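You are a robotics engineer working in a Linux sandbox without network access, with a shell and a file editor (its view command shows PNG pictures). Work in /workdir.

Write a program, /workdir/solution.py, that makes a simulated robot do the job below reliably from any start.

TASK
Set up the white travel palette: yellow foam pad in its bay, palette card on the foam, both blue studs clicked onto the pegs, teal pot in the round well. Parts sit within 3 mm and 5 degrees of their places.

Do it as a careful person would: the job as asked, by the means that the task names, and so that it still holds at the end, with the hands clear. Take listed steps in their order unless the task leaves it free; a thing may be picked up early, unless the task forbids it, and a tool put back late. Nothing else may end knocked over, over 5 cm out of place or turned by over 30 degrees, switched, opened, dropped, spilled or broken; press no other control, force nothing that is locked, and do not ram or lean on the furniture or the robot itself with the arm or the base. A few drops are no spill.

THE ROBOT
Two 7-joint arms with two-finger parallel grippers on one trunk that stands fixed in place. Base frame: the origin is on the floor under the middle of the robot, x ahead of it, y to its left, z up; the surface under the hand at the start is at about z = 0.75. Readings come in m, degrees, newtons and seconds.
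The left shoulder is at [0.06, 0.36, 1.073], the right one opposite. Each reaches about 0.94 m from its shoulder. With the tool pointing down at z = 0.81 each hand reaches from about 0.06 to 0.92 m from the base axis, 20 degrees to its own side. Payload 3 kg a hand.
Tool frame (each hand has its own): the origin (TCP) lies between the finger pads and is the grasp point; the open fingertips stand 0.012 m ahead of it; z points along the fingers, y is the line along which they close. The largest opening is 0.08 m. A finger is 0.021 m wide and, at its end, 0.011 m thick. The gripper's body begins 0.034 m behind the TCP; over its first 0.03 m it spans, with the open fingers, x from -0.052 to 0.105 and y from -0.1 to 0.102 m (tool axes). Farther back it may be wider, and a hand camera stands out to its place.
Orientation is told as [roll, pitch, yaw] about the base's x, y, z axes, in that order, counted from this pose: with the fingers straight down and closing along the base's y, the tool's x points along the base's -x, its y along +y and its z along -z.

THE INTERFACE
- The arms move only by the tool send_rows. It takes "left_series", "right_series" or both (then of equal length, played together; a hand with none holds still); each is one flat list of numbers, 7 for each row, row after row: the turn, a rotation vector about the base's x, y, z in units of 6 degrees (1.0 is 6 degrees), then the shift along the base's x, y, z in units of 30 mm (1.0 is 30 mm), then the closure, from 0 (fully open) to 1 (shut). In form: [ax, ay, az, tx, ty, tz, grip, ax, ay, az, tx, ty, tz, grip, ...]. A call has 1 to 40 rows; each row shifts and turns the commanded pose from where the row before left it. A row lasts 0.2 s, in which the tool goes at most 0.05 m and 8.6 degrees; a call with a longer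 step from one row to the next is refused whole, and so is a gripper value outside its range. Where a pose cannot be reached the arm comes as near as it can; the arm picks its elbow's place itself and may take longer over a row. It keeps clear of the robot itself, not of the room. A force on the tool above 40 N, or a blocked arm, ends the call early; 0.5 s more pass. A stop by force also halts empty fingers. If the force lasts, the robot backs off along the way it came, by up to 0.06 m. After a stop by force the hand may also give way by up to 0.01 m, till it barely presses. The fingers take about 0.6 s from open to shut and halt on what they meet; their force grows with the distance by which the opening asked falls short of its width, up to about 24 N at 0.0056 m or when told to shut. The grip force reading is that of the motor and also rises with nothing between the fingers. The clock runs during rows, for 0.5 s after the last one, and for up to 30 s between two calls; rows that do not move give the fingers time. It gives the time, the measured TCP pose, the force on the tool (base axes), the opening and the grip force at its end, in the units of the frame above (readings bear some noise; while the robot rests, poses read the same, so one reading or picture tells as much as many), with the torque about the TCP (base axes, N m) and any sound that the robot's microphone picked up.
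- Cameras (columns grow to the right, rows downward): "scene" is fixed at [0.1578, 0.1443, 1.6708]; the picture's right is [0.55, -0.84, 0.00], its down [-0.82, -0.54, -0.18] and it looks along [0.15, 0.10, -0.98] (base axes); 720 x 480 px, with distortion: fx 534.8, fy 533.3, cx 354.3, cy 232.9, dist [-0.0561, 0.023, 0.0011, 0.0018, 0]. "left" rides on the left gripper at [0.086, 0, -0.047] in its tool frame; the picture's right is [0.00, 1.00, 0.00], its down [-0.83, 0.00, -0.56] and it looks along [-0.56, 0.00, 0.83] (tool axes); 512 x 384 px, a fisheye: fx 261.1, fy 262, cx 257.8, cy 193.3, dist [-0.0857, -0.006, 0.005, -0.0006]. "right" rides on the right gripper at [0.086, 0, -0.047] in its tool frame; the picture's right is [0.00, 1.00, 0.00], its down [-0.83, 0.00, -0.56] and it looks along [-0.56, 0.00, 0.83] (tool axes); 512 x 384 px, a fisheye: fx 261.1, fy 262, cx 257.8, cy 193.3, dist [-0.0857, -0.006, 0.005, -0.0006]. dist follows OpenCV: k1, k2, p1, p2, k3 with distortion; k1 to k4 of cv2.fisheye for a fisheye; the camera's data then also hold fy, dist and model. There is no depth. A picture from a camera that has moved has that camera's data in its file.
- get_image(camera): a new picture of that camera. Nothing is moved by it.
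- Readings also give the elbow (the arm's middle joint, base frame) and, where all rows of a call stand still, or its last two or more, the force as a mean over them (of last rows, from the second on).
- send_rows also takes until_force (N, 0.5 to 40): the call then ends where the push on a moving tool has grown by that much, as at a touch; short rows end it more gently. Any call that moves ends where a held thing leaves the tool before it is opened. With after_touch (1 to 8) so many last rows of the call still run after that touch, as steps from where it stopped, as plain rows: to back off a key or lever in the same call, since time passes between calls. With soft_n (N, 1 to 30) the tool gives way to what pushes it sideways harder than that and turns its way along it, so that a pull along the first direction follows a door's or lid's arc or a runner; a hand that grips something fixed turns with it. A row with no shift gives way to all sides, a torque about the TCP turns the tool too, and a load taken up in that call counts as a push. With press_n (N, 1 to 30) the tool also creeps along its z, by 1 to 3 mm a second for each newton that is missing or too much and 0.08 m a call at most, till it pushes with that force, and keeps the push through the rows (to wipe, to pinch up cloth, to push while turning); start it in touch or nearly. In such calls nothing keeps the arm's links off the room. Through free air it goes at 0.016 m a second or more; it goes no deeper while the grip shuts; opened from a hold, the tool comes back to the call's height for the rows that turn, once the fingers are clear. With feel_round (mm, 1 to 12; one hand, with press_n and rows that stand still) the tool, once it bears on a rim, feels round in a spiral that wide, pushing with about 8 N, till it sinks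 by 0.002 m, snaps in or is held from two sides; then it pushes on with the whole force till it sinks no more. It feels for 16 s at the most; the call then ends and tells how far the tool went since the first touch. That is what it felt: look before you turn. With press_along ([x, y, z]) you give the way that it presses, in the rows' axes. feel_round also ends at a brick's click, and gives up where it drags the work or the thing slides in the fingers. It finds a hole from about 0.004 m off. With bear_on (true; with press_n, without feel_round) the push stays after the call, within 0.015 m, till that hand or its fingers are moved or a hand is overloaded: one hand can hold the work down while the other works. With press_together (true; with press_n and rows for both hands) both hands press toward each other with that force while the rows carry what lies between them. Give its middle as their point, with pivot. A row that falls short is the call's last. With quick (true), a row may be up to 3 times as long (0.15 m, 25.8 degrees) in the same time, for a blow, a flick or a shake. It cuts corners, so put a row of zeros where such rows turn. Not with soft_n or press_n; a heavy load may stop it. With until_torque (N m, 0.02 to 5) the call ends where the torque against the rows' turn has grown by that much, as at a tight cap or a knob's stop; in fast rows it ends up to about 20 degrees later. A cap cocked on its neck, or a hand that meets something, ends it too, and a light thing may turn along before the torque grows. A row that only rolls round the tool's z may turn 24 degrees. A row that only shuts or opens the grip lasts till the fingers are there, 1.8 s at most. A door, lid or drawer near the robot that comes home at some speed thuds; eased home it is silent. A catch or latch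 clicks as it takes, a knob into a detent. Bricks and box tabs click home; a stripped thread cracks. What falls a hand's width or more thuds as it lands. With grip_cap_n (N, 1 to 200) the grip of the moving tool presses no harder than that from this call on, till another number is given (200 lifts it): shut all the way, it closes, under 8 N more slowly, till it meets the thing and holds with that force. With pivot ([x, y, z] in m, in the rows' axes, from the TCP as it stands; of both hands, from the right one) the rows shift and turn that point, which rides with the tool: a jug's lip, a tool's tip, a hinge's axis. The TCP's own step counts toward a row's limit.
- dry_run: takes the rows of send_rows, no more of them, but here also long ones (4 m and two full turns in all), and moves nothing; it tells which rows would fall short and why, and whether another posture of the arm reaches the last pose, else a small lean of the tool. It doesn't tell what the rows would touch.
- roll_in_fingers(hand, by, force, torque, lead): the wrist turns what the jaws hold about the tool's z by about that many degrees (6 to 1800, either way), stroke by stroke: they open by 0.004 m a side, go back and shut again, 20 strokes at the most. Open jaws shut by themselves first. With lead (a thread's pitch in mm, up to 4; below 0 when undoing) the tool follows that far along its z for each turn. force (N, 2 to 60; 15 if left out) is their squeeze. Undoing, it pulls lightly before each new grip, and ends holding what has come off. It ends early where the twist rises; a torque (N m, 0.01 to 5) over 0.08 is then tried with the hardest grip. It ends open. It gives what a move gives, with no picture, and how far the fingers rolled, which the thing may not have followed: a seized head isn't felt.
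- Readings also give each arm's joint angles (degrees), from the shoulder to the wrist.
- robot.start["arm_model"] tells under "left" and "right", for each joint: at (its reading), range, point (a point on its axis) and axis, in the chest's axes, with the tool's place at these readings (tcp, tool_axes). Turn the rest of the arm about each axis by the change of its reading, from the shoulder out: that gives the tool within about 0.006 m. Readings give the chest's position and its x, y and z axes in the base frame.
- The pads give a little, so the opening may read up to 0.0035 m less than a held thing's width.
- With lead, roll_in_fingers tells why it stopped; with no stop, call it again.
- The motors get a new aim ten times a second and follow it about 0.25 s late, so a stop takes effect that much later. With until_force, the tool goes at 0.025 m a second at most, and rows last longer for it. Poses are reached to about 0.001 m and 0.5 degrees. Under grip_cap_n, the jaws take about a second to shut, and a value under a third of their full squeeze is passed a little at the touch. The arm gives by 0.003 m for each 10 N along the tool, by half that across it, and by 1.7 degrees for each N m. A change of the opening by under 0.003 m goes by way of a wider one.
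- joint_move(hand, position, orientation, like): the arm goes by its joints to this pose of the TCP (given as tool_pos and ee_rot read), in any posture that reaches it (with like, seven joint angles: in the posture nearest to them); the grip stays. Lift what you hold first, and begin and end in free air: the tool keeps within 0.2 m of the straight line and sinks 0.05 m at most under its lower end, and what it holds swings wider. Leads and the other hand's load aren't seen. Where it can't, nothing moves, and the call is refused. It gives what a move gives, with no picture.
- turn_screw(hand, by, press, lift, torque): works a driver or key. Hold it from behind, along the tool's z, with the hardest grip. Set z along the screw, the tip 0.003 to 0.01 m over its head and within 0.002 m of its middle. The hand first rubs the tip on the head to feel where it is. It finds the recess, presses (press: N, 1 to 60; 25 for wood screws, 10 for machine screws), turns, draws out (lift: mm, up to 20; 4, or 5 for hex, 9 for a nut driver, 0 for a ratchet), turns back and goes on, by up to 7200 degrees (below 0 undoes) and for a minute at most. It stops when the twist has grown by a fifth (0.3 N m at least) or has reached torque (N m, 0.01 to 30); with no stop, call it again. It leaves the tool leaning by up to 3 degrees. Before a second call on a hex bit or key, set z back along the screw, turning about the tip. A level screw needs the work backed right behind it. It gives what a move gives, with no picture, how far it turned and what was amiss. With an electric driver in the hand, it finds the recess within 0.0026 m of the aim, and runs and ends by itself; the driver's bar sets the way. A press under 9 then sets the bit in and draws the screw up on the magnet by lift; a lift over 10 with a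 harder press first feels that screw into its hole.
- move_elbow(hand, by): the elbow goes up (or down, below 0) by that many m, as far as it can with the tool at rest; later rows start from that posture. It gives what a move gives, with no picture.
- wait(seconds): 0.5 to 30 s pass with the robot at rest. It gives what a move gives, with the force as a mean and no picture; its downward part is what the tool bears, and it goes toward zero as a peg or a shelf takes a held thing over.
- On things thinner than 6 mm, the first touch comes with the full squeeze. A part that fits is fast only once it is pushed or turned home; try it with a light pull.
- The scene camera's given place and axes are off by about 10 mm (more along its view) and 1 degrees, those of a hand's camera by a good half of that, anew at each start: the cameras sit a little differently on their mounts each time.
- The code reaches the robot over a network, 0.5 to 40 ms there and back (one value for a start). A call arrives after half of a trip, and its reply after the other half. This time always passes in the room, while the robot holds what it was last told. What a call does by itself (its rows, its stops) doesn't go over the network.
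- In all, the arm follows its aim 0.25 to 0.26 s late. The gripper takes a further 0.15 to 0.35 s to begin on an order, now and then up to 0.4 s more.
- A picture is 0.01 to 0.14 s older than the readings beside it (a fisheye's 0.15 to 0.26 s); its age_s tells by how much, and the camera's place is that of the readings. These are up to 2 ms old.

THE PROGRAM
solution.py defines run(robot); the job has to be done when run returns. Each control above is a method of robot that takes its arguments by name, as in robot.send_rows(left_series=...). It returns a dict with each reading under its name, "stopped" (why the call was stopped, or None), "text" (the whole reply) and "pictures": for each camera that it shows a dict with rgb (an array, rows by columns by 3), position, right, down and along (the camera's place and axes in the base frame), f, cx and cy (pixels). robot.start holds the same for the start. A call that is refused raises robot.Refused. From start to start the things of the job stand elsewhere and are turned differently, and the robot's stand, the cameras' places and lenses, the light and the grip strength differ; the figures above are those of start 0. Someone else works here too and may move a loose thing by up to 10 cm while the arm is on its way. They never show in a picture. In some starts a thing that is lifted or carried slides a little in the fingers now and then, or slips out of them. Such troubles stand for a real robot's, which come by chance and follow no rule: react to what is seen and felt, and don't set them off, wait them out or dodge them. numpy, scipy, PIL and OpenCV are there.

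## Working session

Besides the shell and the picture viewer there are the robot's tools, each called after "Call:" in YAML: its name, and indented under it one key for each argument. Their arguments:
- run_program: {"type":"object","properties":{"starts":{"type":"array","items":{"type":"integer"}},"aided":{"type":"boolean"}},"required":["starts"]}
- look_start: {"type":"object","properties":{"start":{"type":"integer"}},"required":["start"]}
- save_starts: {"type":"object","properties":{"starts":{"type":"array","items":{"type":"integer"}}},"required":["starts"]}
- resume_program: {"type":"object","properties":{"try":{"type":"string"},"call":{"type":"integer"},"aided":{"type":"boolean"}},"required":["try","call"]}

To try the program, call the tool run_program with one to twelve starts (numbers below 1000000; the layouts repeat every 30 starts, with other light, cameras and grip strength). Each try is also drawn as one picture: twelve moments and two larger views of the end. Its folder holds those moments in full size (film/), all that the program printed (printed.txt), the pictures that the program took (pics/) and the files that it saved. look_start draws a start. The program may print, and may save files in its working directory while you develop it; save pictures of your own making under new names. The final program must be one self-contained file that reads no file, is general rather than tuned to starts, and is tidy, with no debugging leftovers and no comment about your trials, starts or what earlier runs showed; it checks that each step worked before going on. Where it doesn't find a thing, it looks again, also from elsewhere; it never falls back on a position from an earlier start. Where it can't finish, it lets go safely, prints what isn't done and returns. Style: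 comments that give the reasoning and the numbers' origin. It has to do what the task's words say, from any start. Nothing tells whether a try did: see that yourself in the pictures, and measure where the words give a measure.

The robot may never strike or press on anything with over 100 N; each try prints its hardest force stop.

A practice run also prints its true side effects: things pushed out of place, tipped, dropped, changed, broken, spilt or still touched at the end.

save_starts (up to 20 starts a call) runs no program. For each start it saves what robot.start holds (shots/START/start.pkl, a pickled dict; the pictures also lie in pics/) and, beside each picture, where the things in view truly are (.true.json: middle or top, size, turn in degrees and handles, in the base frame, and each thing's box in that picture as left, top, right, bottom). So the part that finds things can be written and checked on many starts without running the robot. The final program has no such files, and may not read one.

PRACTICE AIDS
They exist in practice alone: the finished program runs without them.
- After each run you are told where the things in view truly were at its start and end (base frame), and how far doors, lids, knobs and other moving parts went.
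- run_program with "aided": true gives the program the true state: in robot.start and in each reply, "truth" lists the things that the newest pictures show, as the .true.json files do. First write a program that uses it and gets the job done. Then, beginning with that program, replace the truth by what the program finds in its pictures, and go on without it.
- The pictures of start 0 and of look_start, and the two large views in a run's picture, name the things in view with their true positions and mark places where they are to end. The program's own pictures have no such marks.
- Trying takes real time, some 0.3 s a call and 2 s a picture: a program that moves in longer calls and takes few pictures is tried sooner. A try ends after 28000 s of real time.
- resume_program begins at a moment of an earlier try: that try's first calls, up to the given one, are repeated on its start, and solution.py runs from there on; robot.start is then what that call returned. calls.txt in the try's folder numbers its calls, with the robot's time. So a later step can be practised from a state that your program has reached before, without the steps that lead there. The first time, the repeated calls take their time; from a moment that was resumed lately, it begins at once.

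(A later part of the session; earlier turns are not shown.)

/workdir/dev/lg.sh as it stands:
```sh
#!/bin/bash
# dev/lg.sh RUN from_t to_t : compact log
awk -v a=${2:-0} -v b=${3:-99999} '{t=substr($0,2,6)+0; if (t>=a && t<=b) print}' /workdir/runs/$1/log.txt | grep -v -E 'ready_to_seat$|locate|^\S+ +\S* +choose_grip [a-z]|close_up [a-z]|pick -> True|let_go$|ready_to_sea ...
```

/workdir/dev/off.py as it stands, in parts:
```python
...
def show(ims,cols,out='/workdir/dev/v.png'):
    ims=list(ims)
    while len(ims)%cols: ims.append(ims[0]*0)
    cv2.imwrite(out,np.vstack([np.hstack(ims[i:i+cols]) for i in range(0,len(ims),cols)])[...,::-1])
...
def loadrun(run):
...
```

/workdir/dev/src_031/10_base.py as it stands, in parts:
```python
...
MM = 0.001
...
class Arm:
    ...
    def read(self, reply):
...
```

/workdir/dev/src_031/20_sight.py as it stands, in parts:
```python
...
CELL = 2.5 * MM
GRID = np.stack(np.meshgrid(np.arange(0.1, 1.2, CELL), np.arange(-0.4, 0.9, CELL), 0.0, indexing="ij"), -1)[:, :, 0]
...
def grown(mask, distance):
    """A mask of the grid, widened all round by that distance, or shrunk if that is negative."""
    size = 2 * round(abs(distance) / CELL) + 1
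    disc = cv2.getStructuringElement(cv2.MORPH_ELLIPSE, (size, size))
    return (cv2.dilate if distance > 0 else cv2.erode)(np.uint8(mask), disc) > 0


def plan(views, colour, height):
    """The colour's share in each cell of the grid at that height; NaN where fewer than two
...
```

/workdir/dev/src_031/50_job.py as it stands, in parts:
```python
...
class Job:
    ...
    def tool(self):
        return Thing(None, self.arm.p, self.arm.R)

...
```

Call:
run_program:
  starts: [338,334,350,354,340,341]
  aided: true

```text
start 338: the program ran to its end; ended at 1412 s after 602 calls; force stops 0; side effects: none; picture: runs/032_start338/film.png
truly, at the start (base frame, m): travel palette middle [0.623, 0.167, 0.761], turned -88.0 degrees; yellow foam pad middle [0.811, 0.372, 0.761], turned -85.0 degrees; palette card middle [0.736, 0.142, 0.75], turned -119.0 degrees; teal water pot middle [0.578, -0.03, 0.765], turned -168.0 degrees; blue press stud middle [0.54, 0.241, 0.757], turned -32.0 degrees; blue press stud middle [0.745, 0.264, 0.757], turned 160.0 degrees; round battlement middle [0.44, 0.578, 0.749], turned 0.0 degrees; pad rest middle [0.65, 0.342, 0.757], turned -90.0 degrees; blue capped turret middle [0.364, 0.64, 0.761], turned 0.0 degrees; short castle wall middle [0.442, 0.678, 0.761], turned 94.0 degrees; gate pier middle [0.368, 0.71, 0.767], turned 7.0 degrees; castle base middle [0.19, 0.645, 0.752], turned 0.0 degrees
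truly, at the end (base frame, m): travel palette middle [0.62, 0.092, 0.761], turned -82.0 degrees; yellow foam pad middle [0.617, 0.114, 0.761], turned -82.0 degrees; palette card middle [0.558, 0.049, 0.75], turned -61.0 degrees; teal water pot middle [0.578, -0.03, 0.765], turned -168.0 degrees; blue press stud middle [0.54, 0.241, 0.757], turned -32.0 degrees; blue press stud middle [0.745, 0.264, 0.757], turned 160.0 degrees; model barrel middle [0.828, -0.062, 0.77], turned -90.0 degrees; model crate middle [0.85, -0.135, 0.767], turned -78.0 degrees; bottle cap middle [0.845, -0.315, 0.808], turned -82.0 degrees; model wall middle [0.925, -0.038, 0.77], turned -66.0 degrees; work mat middle [0.895, -0.04, 0.751], turned -90.0 degrees; model altar middle [0.865, 0.04, 0.766], turned -118.0 degrees; model pillar middle [0.96, -0.125, 0.779], turned -65.0 degrees; light flesh paint bottle middle [0.845, -0.315, 0.784], turned -82.0 degrees; model tower middle [0.955, 0.055, 0.788], turned -90.0 degrees
truly, parts that move: top desk drawer unit drawer slides from 0 (shut) to 315 (open) mm: 0 at the start, 0 to 0 on the way, 0 at the end; second desk drawer unit drawer slides from 0 (shut) to 315 (open) mm: 0 at the start, 0 to 0 on the way, 0 at the end
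Not done: card on the foam. Reason: Stuck('dev guard')
pictures 210 robot s 1411.9 real s 1322

start 334: the program ran to its end; ended at 1018 s after 496 calls; force stops 1, the hardest at 40 N; side effects: none; picture: runs/032_start334/film.png
truly, at the start (base frame, m): travel palette middle [0.363, 0.104, 0.761], turned -82.0 degrees; yellow foam pad middle [0.441, 0.434, 0.761], turned 42.0 degrees; palette card middle [0.484, 0.215, 0.75], turned 81.0 degrees; teal water pot middle [0.472, 0.102, 0.765], turned 9.0 degrees; blue press stud middle [0.373, 0.258, 0.757], turned -54.0 degrees; blue press stud middle [0.387, -0.054, 0.757], turned 170.0 degrees; model barrel middle [0.578, -0.062, 0.77], turned -90.0 degrees; model altar middle [0.615, 0.04, 0.766], turned -118.0 degrees; model wall middle [0.675, -0.038, 0.77], turned -66.0 degrees; model tower middle [0.705, 0.055, 0.788], turned -90.0 degrees; work mat middle [0.645, -0.04, 0.751], turned -90.0 degrees; model crate middle [0.6, -0.135, 0.767], turned -78.0 degrees; model pillar middle [0.71, -0.125, 0.779], turned -65.0 degrees; pad rest middle [0.406, 0.348, 0.757], turned -94.0 degrees; bottle cap middle [0.595, -0.315, 0.808], turned -82.0 degrees; light flesh paint bottle middle [0.595, -0.315, 0.784], turned -82.0 degrees
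truly, at the end (base frame, m): travel palette middle [0.36, 0.103, 0.761], turned -83.0 degrees; yellow foam pad middle [0.357, 0.125, 0.761], turned -83.0 degrees; palette card middle [0.358, 0.126, 0.764], turned 97.0 degrees; teal water pot middle [0.472, 0.102, 0.765], turned 9.0 degrees; blue press stud middle [0.373, 0.258, 0.757], turned -54.0 degrees; blue press stud middle [0.387, -0.054, 0.757], turned 170.0 degrees; pad rest middle [0.406, 0.348, 0.757], turned -94.0 degrees; bottle cap middle [0.595, -0.315, 0.808], turned -82.0 degrees; model altar middle [0.615, 0.04, 0.766], turned -118.0 degrees; model barrel middle [0.578, -0.062, 0.77], turned -90.0 degrees; light flesh paint bottle middle [0.595, -0.315, 0.784], turned -82.0 degrees; work mat middle [0.645, -0.04, 0.751], turned -90.0 degrees; model tower middle [0.705, 0.055, 0.788], turned -90.0 degrees; model crate middle [0.6, -0.135, 0.767], turned -78.0 degrees; model wall middle [0.675, -0.038, 0.77], turned -66.0 degrees; palette lid middle [0.65, 0.315, 0.756], turned -89.0 degrees
truly, parts that move: top desk drawer unit drawer slides from 0 (shut) to 315 (open) mm: 0 at the start, 0 to 0 on the way, 0 at the end
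pictures 160 robot s 1017.5 real s 907

start 350: the program ran to its end; ended at 1056 s after 463 calls; force stops 0; side effects: none; picture: runs/032_start350/film.png
truly, at the start (base frame, m): travel palette middle [0.59, 0.219, 0.761], turned -81.0 degrees; yellow foam pad middle [0.72, 0.288, 0.753], turned 2.0 degrees; palette card middle [0.61, 0.455, 0.764], turned 107.0 degrees; teal water pot middle [0.58, 0.033, 0.765], turned -133.0 degrees; blue press stud middle [0.706, 0.141, 0.757], turned -91.0 degrees; blue press stud middle [0.744, 0.363, 0.757], turned -66.0 degrees; pad rest middle [0.636, 0.414, 0.757], turned -98.0 degrees; round battlement middle [0.44, 0.628, 0.749], turned 0.0 degrees; model barrel middle [0.828, -0.012, 0.77], turned -90.0 degrees; blue capped turret middle [0.364, 0.69, 0.761], turned 0.0 degrees; model crate middle [0.85, -0.085, 0.767], turned -78.0 degrees; short castle wall middle [0.442, 0.728, 0.761], turned 94.0 degrees; bottle cap middle [0.845, -0.265, 0.808], turned -82.0 degrees; model altar middle [0.865, 0.09, 0.766], turned -118.0 degrees
truly, at the end (base frame, m): travel palette middle [0.592, 0.221, 0.761], turned -82.0 degrees; yellow foam pad middle [0.59, 0.242, 0.761], turned -82.0 degrees; palette card middle [0.589, 0.243, 0.764], turned 98.0 degrees; teal water pot middle [0.58, 0.033, 0.765], turned -133.0 degrees; blue press stud middle [0.706, 0.141, 0.757], turned -91.0 degrees; blue press stud middle [0.744, 0.363, 0.757], turned -66.0 degrees; pad rest middle [0.636, 0.414, 0.757], turned -98.0 degrees; model altar middle [0.865, 0.09, 0.766], turned -118.0 degrees; model barrel middle [0.828, -0.012, 0.77], turned -90.0 degrees; palette lid middle [0.9, 0.365, 0.756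], turned -89.0 degrees; model tower middle [0.955, 0.105, 0.788], turned -90.0 degrees; work mat middle [0.895, 0.01, 0.751], turned -90.0 degrees; model wall middle [0.925, 0.012, 0.77], turned -66.0 degrees; model crate middle [0.85, -0.085, 0.767], turned -78.0 degrees
truly, parts that move: top desk drawer unit drawer slides from 0 (shut) to 315 (open) mm: 0 at the start, 0 to 0 on the way, 0 at the end; second desk drawer unit drawer slides from 0 (shut) to 315 (open) mm: 0 at the start, 0 to 0 on the way, 0 at the end; third desk drawer unit drawer slides from 0 (shut) to 315 (open) mm: 0 at the start, 0 to 0 on the way, 0 at the end
pictures 165 robot s 1055.7 real s 1073

start 354: the program ran to its end; ended at 1724 s after 761 calls; force stops 0; side effects: tp paper on the floor; picture: runs/032_start354/film.png
truly, at the start (base frame, m): travel palette middle [0.641, 0.19, 0.761], turned 91.0 degrees; yellow foam pad middle [0.841, 0.311, 0.762], turned -70.0 degrees; palette card middle [0.854, 0.332, 0.761], turned -70.0 degrees; teal water pot middle [0.734, 0.234, 0.765], turned 4.0 degrees; blue press stud middle [0.8, 0.13, 0.757], turned -123.0 degrees; blue press stud middle [0.796, 0.198, 0.757], turned 23.0 degrees; pad rest middle [0.7, 0.392, 0.757], turned -90.0 degrees; model barrel middle [0.878, -0.012, 0.77], turned -90.0 degrees; round battlement middle [0.49, 0.628, 0.749], turned 0.0 degrees; model crate middle [0.9, -0.085, 0.767], turned -78.0 degrees; model altar middle [0.915, 0.09, 0.766], turned -118.0 degrees; bottle cap middle [0.895, -0.265, 0.808], turned -82.0 degrees; work mat middle [0.945, 0.01, 0.751], turned -90.0 degrees; blue capped turret middle [0.414, 0.69, 0.761], turned 0.0 degrees; light flesh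 paint bottle middle [0.895, -0.265, 0.784], turned -82.0 degrees; model wall middle [0.975, 0.012, 0.77], turned -66.0 degrees
truly, at the end (base frame, m): travel palette middle [0.639, 0.186, 0.761], turned 97.0 degrees; yellow foam pad middle [0.642, 0.164, 0.761], turned -83.0 degrees; palette card middle [0.527, 0.301, 0.0], turned -118.0 degrees; teal water pot middle [0.734, 0.234, 0.765], turned 4.0 degrees; blue press stud middle [0.8, 0.13, 0.757], turned -123.0 degrees; blue press stud middle [0.796, 0.198, 0.757], turned 23.0 degrees; model barrel middle [0.878, -0.012, 0.77], turned -90.0 degrees
truly, parts that move: top desk drawer unit drawer slides from 0 (shut) to 315 (open) mm: 0 at the start, 0 to 0 on the way, -0 at the end; second desk drawer unit drawer slides from 0 (shut) to 315 (open) mm: 0 at the start, 0 to 0 on the way, 0 at the end; third desk drawer unit drawer slides from 0 (shut) to 315 (open) mm: 0 at the start, 0 to 0 on the way, 0 at the end
Not done: card on the foam. Reason: Stuck('the next part is not to be found')
pictures 262 robot s 1723.6 real s 1719

start 340: the program ran to its end; ended at 1447 s after 563 calls; force stops 1, the hardest at 40 N; side effects: none; picture: runs/032_start340/film.png
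truly, at the start (base frame, m): travel palette middle [0.595, 0.191, 0.761], turned -91.0 degrees; yellow foam pad middle [0.826, 0.327, 0.765], turned -164.0 degrees; palette card middle [0.808, 0.219, 0.759], turned 173.0 degrees; teal water pot middle [0.684, 0.133, 0.765], turned 122.0 degrees; blue press stud middle [0.743, 0.119, 0.757], turned -159.0 degrees; blue press stud middle [0.58, 0.462, 0.757], turned -74.0 degrees; pad rest middle [0.65, 0.392, 0.757], turned -90.0 degrees; round battlement middle [0.44, 0.628, 0.749], turned 0.0 degrees; model barrel middle [0.828, -0.012, 0.77], turned -90.0 degrees; model crate middle [0.85, -0.085, 0.767], turned -78.0 degrees; bottle cap middle [0.845, -0.265, 0.808], turned -82.0 degrees; blue capped turret middle [0.364, 0.69, 0.761], turned 0.0 degrees; light flesh paint bottle middle [0.845, -0.265, 0.784], turned -82.0 degrees; short castle wall middle [0.442, 0.728, 0.761], turned 94.0 degrees; model altar middle [0.865, 0.09, 0.766], turned -118.0 degrees; work mat middle [0.895, 0.01, 0.751], turned -90.0 degrees
truly, at the end (base frame, m): travel palette middle [0.601, 0.199, 0.761], turned -100.0 degrees; yellow foam pad middle [0.604, 0.221, 0.761], turned 80.0 degrees; palette card middle [0.543, 0.158, 0.76], turned -99.0 degrees; teal water pot middle [0.684, 0.133, 0.765], turned 122.0 degrees; blue press stud middle [0.743, 0.119, 0.757], turned -159.0 degrees; blue press stud middle [0.58, 0.462, 0.757], turned -74.0 degrees; model barrel middle [0.828, -0.012, 0.77], turned -90.0 degrees; model altar middle [0.865, 0.09, 0.766], turned -118.0 degrees; model crate middle [0.85, -0.085, 0.767], turned -78.0 degrees; model wall middle [0.925, 0.012, 0.77], turned -66.0 degrees; work mat middle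 [0.895, 0.01, 0.751], turned -90.0 degrees; model tower middle [0.955, 0.105, 0.788], turned -90.0 degrees
truly, parts that move: top desk drawer unit drawer slides from 0 (shut) to 315 (open) mm: 0 at the start, 0 to 0 on the way, 0 at the end; second desk drawer unit drawer slides from 0 (shut) to 315 (open) mm: 0 at the start, 0 to 0 on the way, 0 at the end; third desk drawer unit drawer slides from 0 (shut) to 315 (open) mm: 0 at the start, 0 to 0 on the way, 0 at the end
Not done: card on the foam. Reason: Stuck('dev guard')
pictures 200 robot s 1447.2 real s 1541

start 341: the program ran to its end; ended at 293 s after 144 calls; force stops 0; side effects: tp paper on the floor; picture: runs/032_start341/film.png
truly, at the start (base frame, m): travel palette middle [0.585, 0.099, 0.761], turned -87.0 degrees; yellow foam pad middle [0.702, 0.303, 0.767], turned -71.0 degrees; palette card middle [0.816, 0.165, 0.762], turned -13.0 degrees; teal water pot middle [0.685, 0.101, 0.765], turned -176.0 degrees; blue press stud middle [0.702, 0.198, 0.757], turned -144.0 degrees; blue press stud middle [0.769, 0.355, 0.757], turned -96.0 degrees; model barrel middle [0.828, -0.062, 0.77], turned -90.0 degrees; model crate middle [0.85, -0.135, 0.767], turned -78.0 degrees; bottle cap middle [0.845, -0.315, 0.808], turned -82.0 degrees; pad rest middle [0.643, 0.326, 0.757], turned -115.0 degrees; light flesh paint bottle middle [0.845, -0.315, 0.784], turned -82.0 degrees; round battlement middle [0.44, 0.578, 0.749], turned 0.0 degrees; model altar middle [0.865, 0.04, 0.766], turned -118.0 degrees; work mat middle [0.895, -0.04, 0.751], turned -90.0 degrees; model wall middle [0.925, -0.038, 0.77], turned -66.0 degrees; blue capped turret middle [0.364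, 0.64, 0.761], turned 0.0 degrees
truly, at the end (base frame, m): travel palette middle [0.585, 0.099, 0.761], turned -87.0 degrees; yellow foam pad middle [0.584, 0.121, 0.761], turned -88.0 degrees; palette card middle [0.434, 0.119, 0.0], turned -98.0 degrees; teal water pot middle [0.685, 0.101, 0.765], turned -176.0 degrees; blue press stud middle [0.702, 0.198, 0.757], turned -144.0 degrees; blue press stud middle [0.769, 0.355, 0.757], turned -96.0 degrees; model barrel middle [0.828, -0.062, 0.77], turned -90.0 degrees
truly, parts that move: top desk drawer unit drawer slides from 0 (shut) to 315 (open) mm: 0 at the start, 0 to 0 on the way, 0 at the end; second desk drawer unit drawer slides from 0 (shut) to 315 (open) mm: 0 at the start, 0 to 0 on the way, 0 at the end
Not done: card on the foam. Reason: Stuck('the next part is not to be found')
pictures 53 robot s 293.3 real s 252
```

```bash
cd /workdir; for s in 338 334 350; do echo == $s; grep -E "####" runs/032_start$s/log.txt | sed 's/  */ /g; s/#### //; s/ERR.*//' | cut -c1-170; done
```

```text
== 338
[ 136.3] picked foam pad[811.3 372.9 758.5] y95.2 p0.6 r-16.6 m0.91 
[ 189.3] picked foam pad[620.1 117.8 761.3] y92.8 p-3.3 r-0.0 m0.85 
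[ 265.0] picked card[735.7 142.1 750. ] y61.0 p0.0 r0.0 m1.00 
[ 272.1] LAID [-15. 57. 0.] -7 [-13.2 58.2 9. ] tilt 15 yaw -7 palette moved [-0.5 -0.1]
[ 361.4] picked card[678.6 113.7 758.8] y85.8 p-1.9 r14.9 m0.97 
[ 406.4] picked card[714.3 140.1 750. ] y89.9 p0.0 r0.0 m0.93 
[ 413.5] LAID [ 3. 43. 0.] 7 [ 3.8 42.6 13. ] tilt 22 yaw 7 palette moved [-0.3 0.3]
[ 485.9] picked card[663.3 96.4 762.6] y99.7 p2.7 r21.4 m0.98 
[ 531.4] picked card[712.9 139.8 750. ] y90.0 p0.0 r0.0 m1.00 
[ 539.3] LAID [-29. -44. 0.] 6 [-27.9 -43.1 12. ] tilt 22 yaw 6 palette moved [-0.5 -0.2]
[ 670.0] pick FAILED card[576.8 124.1 762. ] y98.6 p-2.2 r-21.5 m0.97 
[ 790.2] pick FAILED card[570.6 120.9 760.2] y96.8 p-1.4 r-19.2 m0.96 
[ 879.4] pick FAILED card[568.2 120.6 759.5] y96.0 p-1.1 r-18.3 m1.00 
[ 982.2] AFTER drag [ 14.4 -63.7 0. ] tilt 0 yaw 9 palette moved [0.5 0.2]
[1086.2] AFTER drag [ 36.7 -64.4 0. ] tilt 0 yaw 19 palette moved [ 1.3 -3.1]
[1179.6] AFTER drag [ 34.1 -64.9 0. ] tilt 0 yaw 19 palette moved [ 0.5 -0.9]
[1274.3] AFTER drag [ 35.7 -64.1 0. ] tilt 0 yaw 20 palette moved [ 0.8 -1. ]
[1370.8] AFTER drag [ 36.4 -66.1 0. ] tilt 0 yaw 22 palette moved [ 0.7 -1. ]
== 334
[ 99.8] picked foam pad[440.6 434.1 757.8] y42.0 p-5.3 r-5.3 m1.00 
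[ 182.9] picked card[483.5 215. 750. ] y81.1 p-0.0 r0.0 m1.00 
[ 254.3] picked card[323.5 134.2 764.5] y101.0 p0.0 r0.0 m0.97 
[ 327.0] picked card[396. 116.2 764.5] y94.1 p0.0 r0.0 m0.97 
[ 334.0] LAID [46. 46. 0.] 2 [46.6 46. 10. ] tilt 19 yaw 2 palette moved [-3. -0.8]
[ 389.7] PUSH up tool[461.3 39.7 762. ] yaw -173 lean 0.0 st 0.437 [-26.1 -3.1 0. ] edge over tips 20.3 card[414.8 64.4 760.2] y100.2 p1.2 r19.3 m1.00 
[ 430.9] AFTER up hit False z 0.3 [44.4 33.4 15. ] tilt 0 yaw -3 palette moved [-0.6 -0.2]
[ 497.4] picked card[399.4 63.3 764.5] y94.4 p0.0 r0.0 m0.98 
[ 504.9] LAID [-25. -44. 0.] -6 [-25.8 -42.8 12. ] tilt 22 yaw -6 palette moved [-0.6 -0.3]
[ 725.5] pick FAILED card[314.5 123.6 762. ] y91.5 p2.1 r-21.6 m1.00 
[ 839.6] pick FAILED card[306.5 123.1 759.9] y92.1 p1.5 r-17.9 m1.00 
[ 931.6] picked card[301. 121.7 758.9] y91.2 p1.6 r-15.7 m0.87 
[ 988.6] picked card[460.3 -10.2 750. ] y89.9 p0.0 r0.0 m1.00 
== 350
[ 87.8] picked foam pad[719.5 288.4 749.9] y2.5 p0.0 r-0.0 m1.00 
[ 157.1] picked card[609.7 454.9 763.9] y106.7 p-0.0 r0.0 m0.88 
[ 164.9] LAID [-59. 40. 0.] -2 [-61.8 36.2 12.1] tilt 22 yaw -2 palette moved [-3.8 -0.3]
[ 260.4] pick FAILED card[615.9 284.7 762. ] y97.0 p-1.8 r22.2 m0.98 
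[ 358.8] pick FAILED card[626.1 287.4 759.2] y98.1 p-1.1 r17.5 m0.97 
[ 456.0] AFTER drag [-57.2 103.5 0.1] tilt 0 yaw 2 palette moved [0.1 0.4]
[ 530.8] picked card[687. 290.8 749.9] y99.7 p-0.0 r0.0 m1.00 
[ 538.0] LAID [ 8. 44. 0.] 1 [ 8.4 44.6 12.1] tilt 24 yaw 1 palette moved [0.3 0.6]
[ 587.0] PUSH down tool[597. 213.1 776.4] yaw 7 lean 0.0 st 0.477 [31.4 4.1 0. ] edge over tips 8.0 card[636.8 218.3 761.2] y98.4 p0.4 r23.6 m0.96 
[ 633.9] AFTER down hit False z 1.8 [ 8.9 64.6 0.1] tilt 0 yaw 1 palette moved [0.2 0.6]
[ 728.6] AFTER drag [11.9 93.6 0.1] tilt 0 yaw 1 palette moved [0.4 0.6]
[ 797.4] picked card[686.1 220.8 749.9] y99.0 p-0.0 r-0.0 m1.00 
[ 893.6] AFTER drag [ 8.1 95.1 0.1] tilt 0 yaw 2 palette moved [0.4 0.5]
[ 962.9] picked card[686.5 224.7 749.9] y99.9 p-0.0 r0.0 m1.00 
[1031.5] picked card[628.9 213.4 764.4] y101.0 p0.0 r0.0 m0.95 
```

```bash
cd /workdir && for s in 354 340 341; do echo == $s; grep -E "####" runs/032_start$s/log.txt | sed 's/  */ /g; s/#### //; s/ERR.*//' | cut -c1-170; done
```

```text
== 354
[ 86.0] picked foam pad[841.8 310.6 759.4] y109.8 p-4.3 r-10.6 m0.80 
[ 161.7] picked card[854. 332.4 761.5] y110.3 p-5.3 r-13.4 m1.00 
[ 213.0] picked card[729. 65.1 750. ] y90.2 p-0.0 r-0.0 m1.00 
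[ 285.9] picked card[655. 158.8 769. ] y98.2 p-4.5 r0.0 m1.00 
[ 293.4] LAID [35. 46. 0.] 1 [35. 44.1 11. ] tilt 22 yaw -1 palette moved [3.4 0.4]
[ 343.2] PUSH down tool[636.8 238.4 776.5] yaw -1 lean 0.0 st 0.509 [-31.9 0.3 0. ] edge over tips 6.1 card[596.3 223.9 760.3] y90.2 p-0.3 r-21.6 m0.97 
[ 389.8] AFTER down hit False z 1.0 [33.5 63.9 0. ] tilt 0 yaw -0 palette moved [0.5 0.2]
[ 489.3] AFTER drag [103.4 51.2 0. ] tilt 0 yaw -4 palette moved [3.6 0.8]
[ 559.6] pick FAILED card[592.9 293.5 750.7] y85.5 p-0.0 r0.0 m0.96 
[ 636.9] pick FAILED card[593.1 293.5 750.3] y85.1 p-0.3 r-0.0 m0.96 
[ 709.5] pick FAILED card[594.1 295.6 750.5] y81.0 p-0.0 r0.1 m0.97 
[ 783.0] pick FAILED card[595.4 296.7 750.6] y78.6 p-0.1 r0.1 m0.98 
[ 873.2] AFTER drag [161. 47. 0.] tilt 0 yaw -21 palette moved [0.8 0.1]
[ 945.3] picked card[607.9 354.7 750. ] y65.9 p-0.0 r0.0 m0.98 
[ 953.2] LAID [-15. 52. 0.] 4 [-15.4 51.6 10. ] tilt 19 yaw 4 palette moved [0.6 0.5]
[1076.5] pick FAILED card[594.9 178.2 759.6] y90.8 p-1.2 r-17.9 m0.91 
[1174.2] pick FAILED card[593.6 178.3 759.5] y90.9 p-1.3 r-17.7 m0.93 
[1292.2] AFTER drag [-42.5 55.7 0. ] tilt 0 yaw 20 palette moved [ 7.5 -5.7]
[1388.6] AFTER drag [-67.7 87.7 0. ] tilt 2 yaw 42 palette moved [ 0.9 -1.6]
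[1505.0] pick FAILED card[555.9 112.2 748.9] y137.2 p-0.7 r-0.6 m0.89 
[1593.6] picked card[554.6 110.1 750. ] y138.0 p-1.3 r-1.1 m0.93 
== 340
[ 90.7] picked foam pad[826.3 326.9 760.3] y15.6 p10.2 r-3.1 m0.93 
[ 172.0] picked card[807.8 218.5 758.8] y173.1 p-8.4 r-1.2 m1.00 
[ 181.8] LAID [ 10. -56. 0.] -4 [ 8.8 -71. 0.1] tilt 0 yaw -2 palette moved [-0.1 0.4]
[ 279.2] AFTER drag [-40.7 -57.9 0.1] tilt 0 yaw -20 palette moved [4.8 4.7]
[ 380.8] AFTER drag [-103.9 -87.8 0.1] tilt 0 yaw -59 palette moved [2.1 3.8]
[ 467.0] picked card[519.9 305.5 750.2] y26.4 p-0.1 r-0.3 m0.97 
[ 553.9] picked card[512. 281.2 749.7] y11.9 p1.5 r-0.5 m0.96 
[ 606.4] picked card[716. 232.5 749.9] y-90.7 p0.0 r-0.0 m1.00 
[ 615.3] LAID [ 51. -40. 0.] 5 [ 51.3 -38.1 12.1] tilt 22 yaw 5 palette moved [ 5.8 -0.2]
[ 714.5] pick FAILED card[557.2 153.3 761.6] y87.7 p-1.6 r-21.9 m0.95 
[ 816.2] pick FAILED card[552.1 154. 760.9] y86.6 p-1.5 r-20.6 m1.00 
[ 918.2] pick FAILED card[549.4 155.6 761.9] y84.3 p-1.6 r-22.4 m1.00 
[ 967.8] PUSH up tool[507.5 163. 761.9] yaw -9 lean 0.0 st 0.413 [19.5 -3.1 0. ] edge over tips 20.9 card[546.5 156.8 760.4] y81.1 p-0.0 r-22.7 m0.88 
[1013.0] AFTER up hit True z 0.6 [ 51.5 -50.6 10.1] tilt 21 yaw -0 palette moved [ 0.3 -0.2]
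[1059.3] PUSH up tool[501.8 163.7 761.9] yaw -9 lean 0.0 st 0.408 [25.2 -4.1 0. ] edge over tips 19.0 card[542.2 157.1 759.4] y79.8 p0.4 r-19.7 m0.90 
[1108.5] AFTER up hit True z -1.7 [ 50.2 -49.8 10.1] tilt 21 yaw 1 palette moved [0.3 0.1]
[1155.5] PUSH up tool[504.1 163.8 761.9] yaw -9 lean 0.0 st 0.410 [22.6 -3.8 0. ] edge over tips 19.4 card[543.3 157.3 759.6] y80.6 p-0.0 r-21.0 m0.98 
[1204.8] AFTER up hit True z -3.2 [ 49.8 -49.7 10.1] tilt 21 yaw 1 palette moved [0.5 0.4]
[1251.8] PUSH up tool[504. 164. 761.9] yaw -9 lean 0.0 st 0.410 [22.6 -3.7 0. ] edge over tips 19.4 card[543.2 157.5 759.6] y80.7 p-0.0 r-20.9 m0.98 
[1300.7] AFTER up hit True z -2.0 [ 49.9 -49.9 10.1] tilt 21 yaw 1 palette moved [0.3 0.3]
[1348.6] PUSH up tool[503.9 164. 761.9] yaw -9 lean 0.0 st 0.410 [22.6 -3.7 0. ] edge over tips 19.4 card[543.2 157.6 759.6] y80.7 p-0.0 r-20.9 m0.98 
[1397.8] AFTER up hit True z -3.4 [ 50.1 -49.6 10.1] tilt 21 yaw 1 palette moved [0.5 0.1]
== 341
[ 84.2] picked foam pad[701.1 302.9 764.1] y108.8 p9.5 r9.6 m0.99 
[ 158.3] picked card[815.3 165.2 762. ] y167.0 p-11.1 r-2.0 m0.97 
[ 168.5] LAID [ 16. -44. 0.] 3 [ -29.1 -150.3 -750.1] tilt 180 yaw -11 palette moved [-0.7 0.8]
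```

View /workdir/runs/032_start341/film.png

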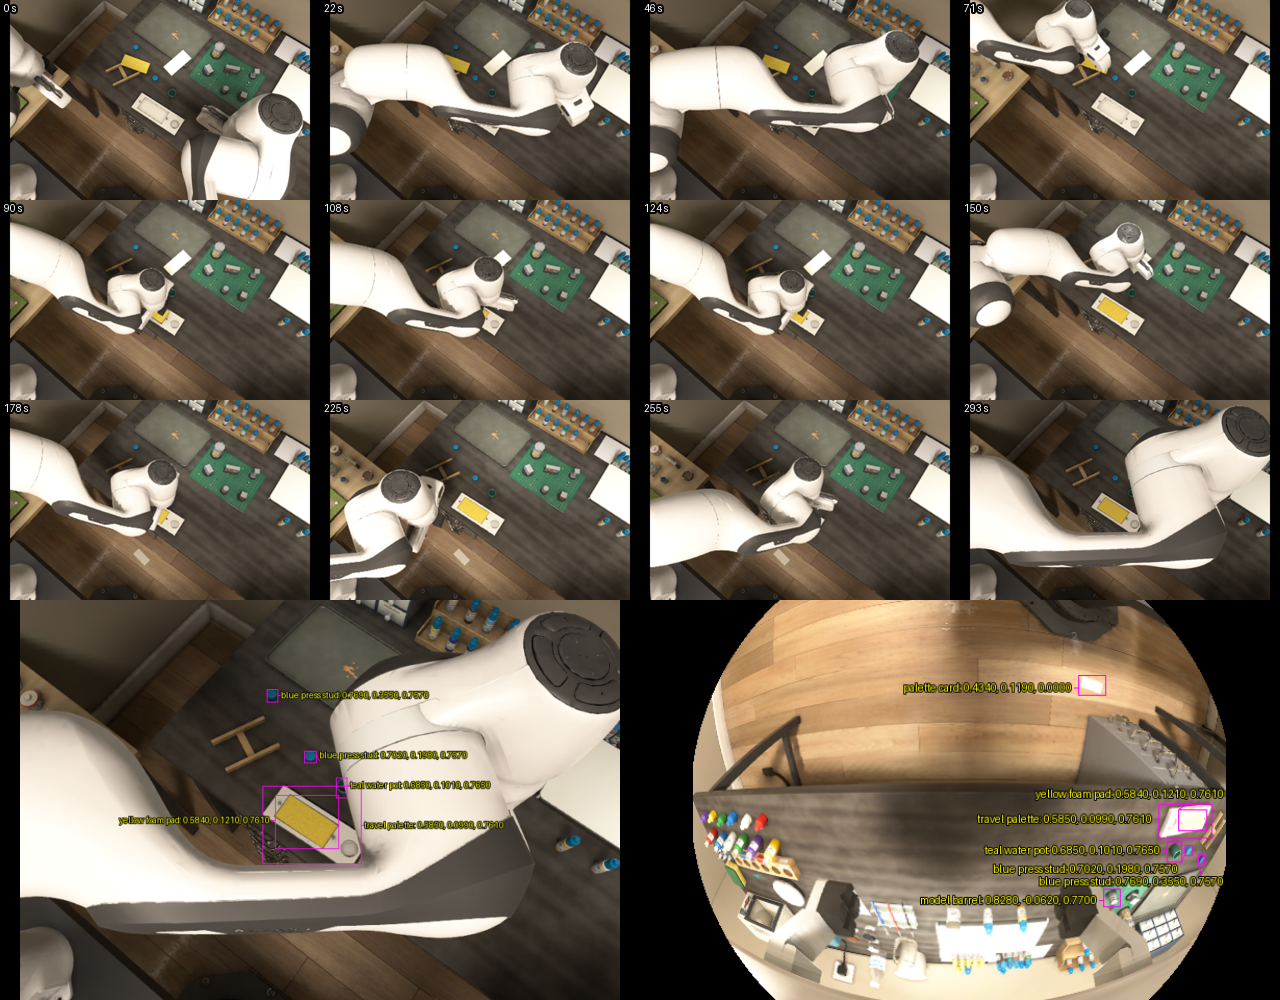

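```bash
cd /workdir && cat dev/off.py dev/pics.py; dev/lg.sh 032_start341 158 170 | cut -c1-170; ls -la runs/032_start*/data.pkl; ls runs/032_start341/pics | wc -l
```

```text
# offline harness
import sys,glob,pickle,types,time,numpy as np,cv2
np.set_printoptions(suppress=True,linewidth=200,precision=2)
for f in sorted(glob.glob('/workdir/src/*.py')): exec(compile(open(f).read(),f,'exec'))
FILES=sorted(glob.glob('/workdir/runs/01[01]_start*/data.pkl'))
def load(f):
    D=pickle.load(open(f,'rb')); v0=D['views'][0]
    arm=types.SimpleNamespace(p=v0['p'],R=v0['R'],width=.08,held=None)
    eye=Eye(types.SimpleNamespace(start={'pictures':{'left':v0['pic']}}),arm)
    V=[]
    for v in D['views']:
        arm.p,arm.R=v['p'],v['R']; w=View(eye,v['pic']['rgb']); w.tag=v['tag']; V.append(w)
    return eye,V,D['seen'],int(f.split('start')[1].split('/')[0])
def draw(view,things,box=None,zoom=1):
    im=cv2.resize(view.rgb.astype(np.uint8),None,fx=zoom,fy=zoom,interpolation=cv2.INTER_CUBIC)
    for t in things:
        for _,pts,*_ in t.kind.edges(t.local(view.place)):
            for u in view.project(t.at(pts)): cv2.circle(im,tuple(int(round(a)) for a in (u+.5)*zoom-.5),1,(255,0,0),-1)
    if box is not None:
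        c=((view.project(things[0].middle)+.5)*zoom).astype(int); im=cv2.getRectSubPix(im,(box,box) if np.isscalar(box) else box,tuple(map(float,c)))
    return im
def show(ims,cols,out='/workdir/dev/v.png'):
    ims=list(ims)
    while len(ims)%cols: ims.append(ims[0]*0)
    cv2.imwrite(out,np.vstack([np.hstack(ims[i:i+cols]) for i in range(0,len(ims),cols)])[...,::-1])
def calibrated(f):
    eye,V,seen,n=load(f); t=seen['travel palette']
    pal=Thing(PALETTE,[t['centre'][0]+.003,t['centre'][1]-.002,.75],turn(UP,t['yaw']+1))
    pal=fit(pal,V[2:6],(20,20,0,0,0,10),(24,24,12,6,3),mount_freedom=(8,8,8,1,1,1))
    pal=fit(pal,V[1:],(20,20,0,0,0,10),(6,3,3),mount_freedom=(8,8,8,1,1,1))
    eye.balance(V[2:6],pal.at(oblong(.26,.13,40)[0]))
    for v in V: v.layers={}
    return eye,V,seen,n,pal
def ortho(v,c,yaw,z,w,h,res):
    u,t=np.meshgrid(np.arange(-w/2,w/2,res),-np.arange(-h/2,h/2,res))
    X=np.stack([u,t,0*u],-1)@turn(UP,yaw).T+[c[0],c[1],z]
    px=v.project(X).astype(np.float32)
    return cv2.remap(v.rgb,px[...,0],px[...,1],cv2.INTER_CUBIC).clip(0,255).astype(np.uint8)

NAMES={'palette':['travel palette'],'foam pad':['yellow foam pad'],'card':['palette card'],'stud':['stud0','stud1'],'pot':['teal water pot'],'pad rest':['pad rest'],'lid':['palette lid'],'cutting mat':['work mat']}
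def err(t,seen):
    c=[seen[k] for k in NAMES[t.kind.name] if k in seen]
    if not c: return np.full(3,999.),0,0
    tr=min(c,key=lambda a:np.linalg.norm(np.array(a['centre'])-t.middle))
    return (t.middle-tr['centre'])*1000, 0 if t.kind.is_round else wrap(bearing(t.R[:,0])-tr['yaw']-(90 if t.kind is REST else 0),180), tr['tilt']

def loadrun(run):
    D=pickle.load(open(f'/workdir/runs/{run}/data.pkl','rb'))['views']; v0=D[0]
    arm=types.SimpleNamespace(p=v0['p'],R=v0['R'],width=.08,held=None)
    eye=Eye(types.SimpleNamespace(start={'pictures':{'left':v0['pic']}}),arm)
    eye.mount=Thing(None,*D[-1]['mount']); eye.cast=D[-1]['cast']; V=[]
    for v in D:
        h=v.get('held'); arm.held=h and Thing({k.name:k for k in (FOAM,CARD,STUD,POT)}[h[0]],h[1],h[2])
        arm.p,arm.R,arm.width=v['p'],v['R'],v['width']; w=View(eye,v['pic']['rgb']); w.tag=v['tag']; w.truth=v['truth']; V.append(w)
    return V
TN={PALETTE:'travel palette',FOAM:'yellow foam pad',CARD:'palette card',STUD:'blue press stud',POT:'teal water pot',REST:'pad rest',LID:'palette lid'}
def true(view,kind,near=None):
    c=[a for a in view.truth if a['name']==TN[kind]]
    if not c: return None
    a=min(c,key=lambda a:np.linalg.norm(np.array(a['centre'])-(view.tool.p if near is None else near)))
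    p=np.array(a['centre'])-UP*kind.height/2
    if kind is PALETTE: p[2]=.75
    return Thing(kind,p,turn(UP,a['yaw']))
# views from the pics/ folder of any run (no log needed)
exec(open('/workdir/dev/off.py').read())
import json,os
from PIL import Image
def loadpics(run):
    d=f'/workdir/runs/{run}/pics/'; V={}
    def pic(f):
        j=json.load(open(f[:-4]+'.json')); j={k:(np.array(v) if isinstance(v,list) else v) for k,v in j.items()}; j['rgb']=np.array(Image.open(f).convert('RGB')); return j
    fs=sorted(glob.glob(d+'*_left.png'),key=lambda f:int(os.path.basename(f).split('_')[0]))
    axes=lambda j:Rot.from_matrix(np.array([j[k] for k in('right','down','along')]).T).as_matrix()
    p0=pic(fs[0]); R0=axes(p0)@Rot.from_matrix(EYE_AXES).as_matrix().T
    arm=types.SimpleNamespace(p=p0['position']-R0@EYE,R=R0,width=.08,held=None,popped=False)
    eye=Eye(types.SimpleNamespace(start={'pictures':{'left':p0}}),arm); m=eye.mount
    for f in fs[1:]:
        j=pic(f); arm.R=axes(j)@m.R.T; arm.p=j['position']-arm.R@m.p
        V[int(os.path.basename(f).split('_')[0])]=View(eye,j['rgb'])
    return arm,eye,V
def calibrated_bench(run,pal,skip=1):
    arm,eye,V=loadpics(run); ks=sorted(V); close=[V[k] for k in ks[skip:skip+4]]; wide=[V[k] for k in ks[skip+4:skip+10]]
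    b=Bench(arm,eye); g=Thing(PALETTE,[pal[0],pal[1],.75],turn(UP,pal[2]))
    b.palette=fit(g,close,ON_BENCH,(24,24,12,6,3),mount_freedom=MOUNT); b.palette=fit(b.palette,close+wide,ON_BENCH,(6,3,3),mount_freedom=MOUNT)
    eye.balance(close+wide,b.palette.at(oblong(.26,.13,40)[0]))
    for v in V.values(): v.layers={}; v.grids={}
    return b,V,close,wide
def ds(t): return f"{t.kind.name}{(t.p*1000).round(1)} y{bearing(t.R[:,0]):.1f} p{np.degrees(np.arcsin(t.R[2,0])):.1f} r{np.degrees(np.arcsin(t.R[2,1])):.1f} m{t.match:.2f}"
[158.3] picture 24
[158.3] fit card[813.7 166.4 780. ] y166.6 p-10.4 r-1.3 m0.75 ERR[-1.4 0.4 1.3] -0.4
[158.3] held [-19.9 -0. 10.9] [0.1 0.1] w 53.7
[158.3] #### picked card[815.3 165.2 762. ] y167.0 p-11.1 r-2.0 m0.97 ERR[0.2 -0.8 -16.7] 0.0
[158.3] place card on the foam
[158.3] hover card[584.5 120.4 764.1] y93.1 m0.00 ERR[-230.5 -45.6 -14.6] 16.1
[158.3] carry tool[540.1 99.3 777.5] yaw -84 lean 0.1 st 0.466
[158.3] height 798 via [array([712., 10.])]
[167.4] jaws 70.0 -> 70.7 at [538.9 98.4 778.9] [-0.3 0.2 -0.1]
[168.5] * None thud [538.9 99.4 828.5] [0.5, -0.4, 0.0] w 70.7
[168.5] picture 25
[168.5] #### LAID [16. -44. 0.] 3 [-29.1 -150.3 -750.1] tilt 180 yaw -11 palette moved [-0.7 0.8]
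[168.5] !! Lost in hover 
-rw-r--r-- 1 agent agent  94847290 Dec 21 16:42 runs/032_start334/data.pkl
-rw-r--r-- 1 agent agent 124482686 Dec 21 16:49 runs/032_start338/data.pkl
-rw-r--r-- 1 agent agent 118539604 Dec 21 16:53 runs/032_start340/data.pkl
-rw-r--r-- 1 agent agent  31414546 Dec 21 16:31 runs/032_start341/data.pkl
-rw-r--r-- 1 agent agent  97794974 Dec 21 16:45 runs/032_start350/data.pkl
-rw-r--r-- 1 agent agent 155279106 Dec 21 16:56 runs/032_start354/data.pkl
112
```

```bash
cd /workdir && cat > dev/h1.py <<'EOF'
exec(open('/workdir/dev/off.py').read())
ims=[]
for run in sys.argv[1:]:
    V=loadrun(run); tags=[v.tag for v in V]
    mat=[a for v in V for a in v.truth if a['name']=='work mat'][0]['centre']
    k=next(i for i in range(len(V)) if V[i].tool.p[2]<.95 and i>0)
    wide=V[k+4:k+10]
    bare=plan(wide,'bare',.76)>.4
    patches=cv2.findContours(np.uint8(grown(bare,-5*MM)),cv2.RETR_EXTERNAL,cv2.CHAIN_APPROX_SIMPLE)[0]
    hull=cv2.fillConvexPoly(np.zeros(bare.shape,np.uint8),cv2.convexHull(max(patches,key=cv2.contourArea)),1)>0
    print(run,'mat',mat[0],[round((GRID[hull[:,j],j,0].min()-mat[0])*1000) if hull[:,j].any() else None for j in (140,180,220,260,300,340)])
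    im=np.dstack([bare*255,hull*120,0*hull]).astype(np.uint8); i=int((mat[0]-.385-.1)/CELL); im[i]=255; ims.append(im[::-1,::-1][60:,60:460])
show(ims,3)
EOF
python3 dev/h1.py 032_start338 032_start334 032_start350 032_start354 032_start340 032_start341
```

```text
032_start338 mat 0.895 [-377, -385, -395, -402, -390, -365]
032_start334 mat 0.645 [-372, -377, -375, -367, -362, -340]
032_start350 mat 0.895 [-367, -367, -367, -365, -365, -362]
032_start354 mat 0.945 [-367, -370, -372, -372, -367, -362]
032_start340 mat 0.895 [-365, -365, -367, -367, -367, -365]
032_start341 mat 0.895 [-377, -385, -392, -397, -380, -365]
```

View /workdir/dev/v.png

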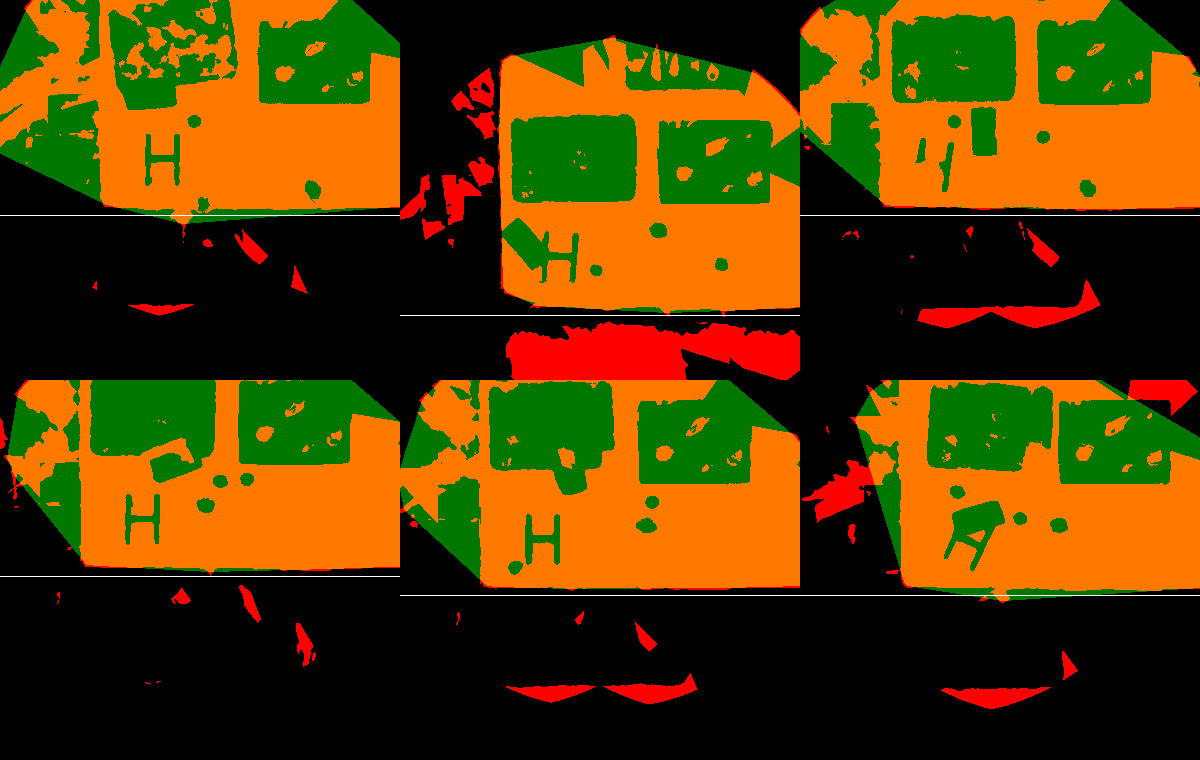

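```bash
cd /workdir && for s in 334 340; do grep -B4 -A2 -E "\* .*(force on|40 N|above)" runs/032_start$s/log.txt | sed 's/  */ /g' | cut -c1-190 | head -12; echo; done; grep -h "\* " runs/032_start334/log.txt | sed 's/.*\* //' | cut -c1-60 | sort | uniq -c | sort -rn | head; dev/lg.sh 032_start354 530 560 | cut -c1-190 | tail -22
```

```text
[ 37.6] lid[649.5 313.9 750. ] y90.8 p0.0 r0.0 m0.65
[ 37.6] cutting mat[640. -35. 750.] y91.9 p0.0 r0.0 m0.72 ERR[-5. 5. 0.5] 1.9
[ 37.6] feel [445. 35. 750.] 
[ 49.3] jaws 4.0 -> 3.3 at [ 486.4 -60. 1003.5] [0.4 0.2 0. ]
[ 59.9] * stopped in row 38 (left hand): the force on the tool changed by as muc [445.3 35.5 762. ] [0.3, -0.1, 0.1] w 3.3
[ 62.9] jaws 80.0 -> 79.8 at [444.8 35.1 802.1] [1.2 0. 0.1]
[ 62.9] feel -> 0.0
--
[ 129.7] fit palette[363. 103.9 750. ] y-82.1 p0.0 r0.0 m0.99 ERR[ 0. -0.1 -3.8] -0.1
[ 129.7] fit foam pad[359.8 125.3 758.1] y-81.6 p-2.1 r0.3 m0.67 ERR[ 0.8 -0.8 0.1] 0.4
[ 129.7] feel [359.9 125.9 764. ] 3000
[ 134.1] jaws 4.0 -> 4.1 at [342. 115.9 860.7] [-0.3 0.1 0.2]

[ 36.5] lid[931.4 369.8 750. ] y91.8 p0.0 r0.0 m0.65
[ 36.5] cutting mat[890. 15. 750.] y91.9 p0.0 r0.0 m0.64 ERR[-5. 5. 0.5] 1.9
[ 36.5] feel [670. 200. 750.] 
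[ 46.5] jaws 4.0 -> 3.2 at [ 716.1 23.6 1002.4] [-0.2 -0.8 0.2]
[ 57.4] * stopped in row 38 (left hand): the force on the tool changed by as muc [670.5 199.3 761.9] [0.1, -0.3, -0.6] w 3.2
[ 60.2] jaws 80.0 -> 80.0 at [669.4 198.9 802.8] [0.4 0.1 0.5]
[ 60.2] feel -> -0.1
--
[ 119.2] fit palette[594.1 190.6 749.9] y-91.0 p0.0 r0.0 m1.00 ERR[ 0.1 -0.4 -3.9] 0.0
[ 119.2] fit foam pad[594. 213. 759.] y-90.6 p0.3 r0.3 m0.88 ERR[ 0. -0. 1.] 0.4
[ 119.2] feel [594.5 212.9 763.9] 3000
[ 126.2] jaws 4.0 -> 2.9 at [614.5 182. 861.4] [-0.4 0.1 -0.1]

      9 stopped in row 5 (left hand): the force on the tool changed 
      2 stopped in row 9 (left hand): the arm was blocked (hand on s
      1 stopped in row 8 (left hand): the force on the tool changed 
      1 stopped in row 7 (left hand): the held thing left the tool; 
      1 stopped in row 6 (left hand): the force on the tool changed 
      1 stopped in row 38 (left hand): the force on the tool changed
      1 stopped in row 25 (left hand): the force on the tool changed
      1 stopped in row 22 (left hand): the force on the tool passed 
      1 stopped in row 20 (left hand): the force on the tool changed
      1 stopped in row 13 (left hand): the held thing left the tool;
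[538.9] pictures 81 .. 83
[538.9] close_up -> card[592.9 293.5 750.7] y85.5 m0.96 ERR[-0.1 -0.5 1. ] -0.5
[538.9] choose_grip -> (tool[594.1 309.5 762. ] yaw -94 lean 0.0 st 0.460, 66.0)
[550.5] picture 84
[550.5] fit card[592.9 293.7 750.7] y85.6 m0.95 ERR[-0.1 -0.3 1. ] -0.4
[550.5] pinch card[592.9 293.5 750.7] y85.5 m0.96 ERR[-0.1 -0.5 1. ] -0.5 tool[594.1 309.5 762. ] yaw -94 lean 0.0 st 0.460 66.0
[550.5] reach_down card[592.9 293.5 750.7] y85.5 m0.96 ERR[-0.1 -0.5 1. ] -0.5 tool[594.1 309.5 762. ] yaw -94 lean 0.0 st 0.460 66.0
[554.0] settle True [594.2 309. 766.7] [0.1 -0.5 0.2] [0.11 0.09 0.27]
[555.5] * touch [593.5 310.5 762.1] [0.6, -0.9, -0.5] w 65.5
[557.6] jaws 50.0 -> 53.3 at [593.4 310.5 762.1] [-0.4 0.9 0.3]
[558.5] jaws 0 -> 53.3 at [593.4 310.5 762.1] [-0.1 0.1 0.4]
[559.6] * stopped in row 4 (left hand): the held thing left the tool; the comman [594.3 309.1 771.1] [0.3, 0.2, 1.2] w 44.9
[559.6] #### pick FAILED card[592.9 293.5 750.7] y85.5 m0.96 ERR[-0.1 -0.5 1. ] -0.5
[559.6] !! Lost in pick 
```

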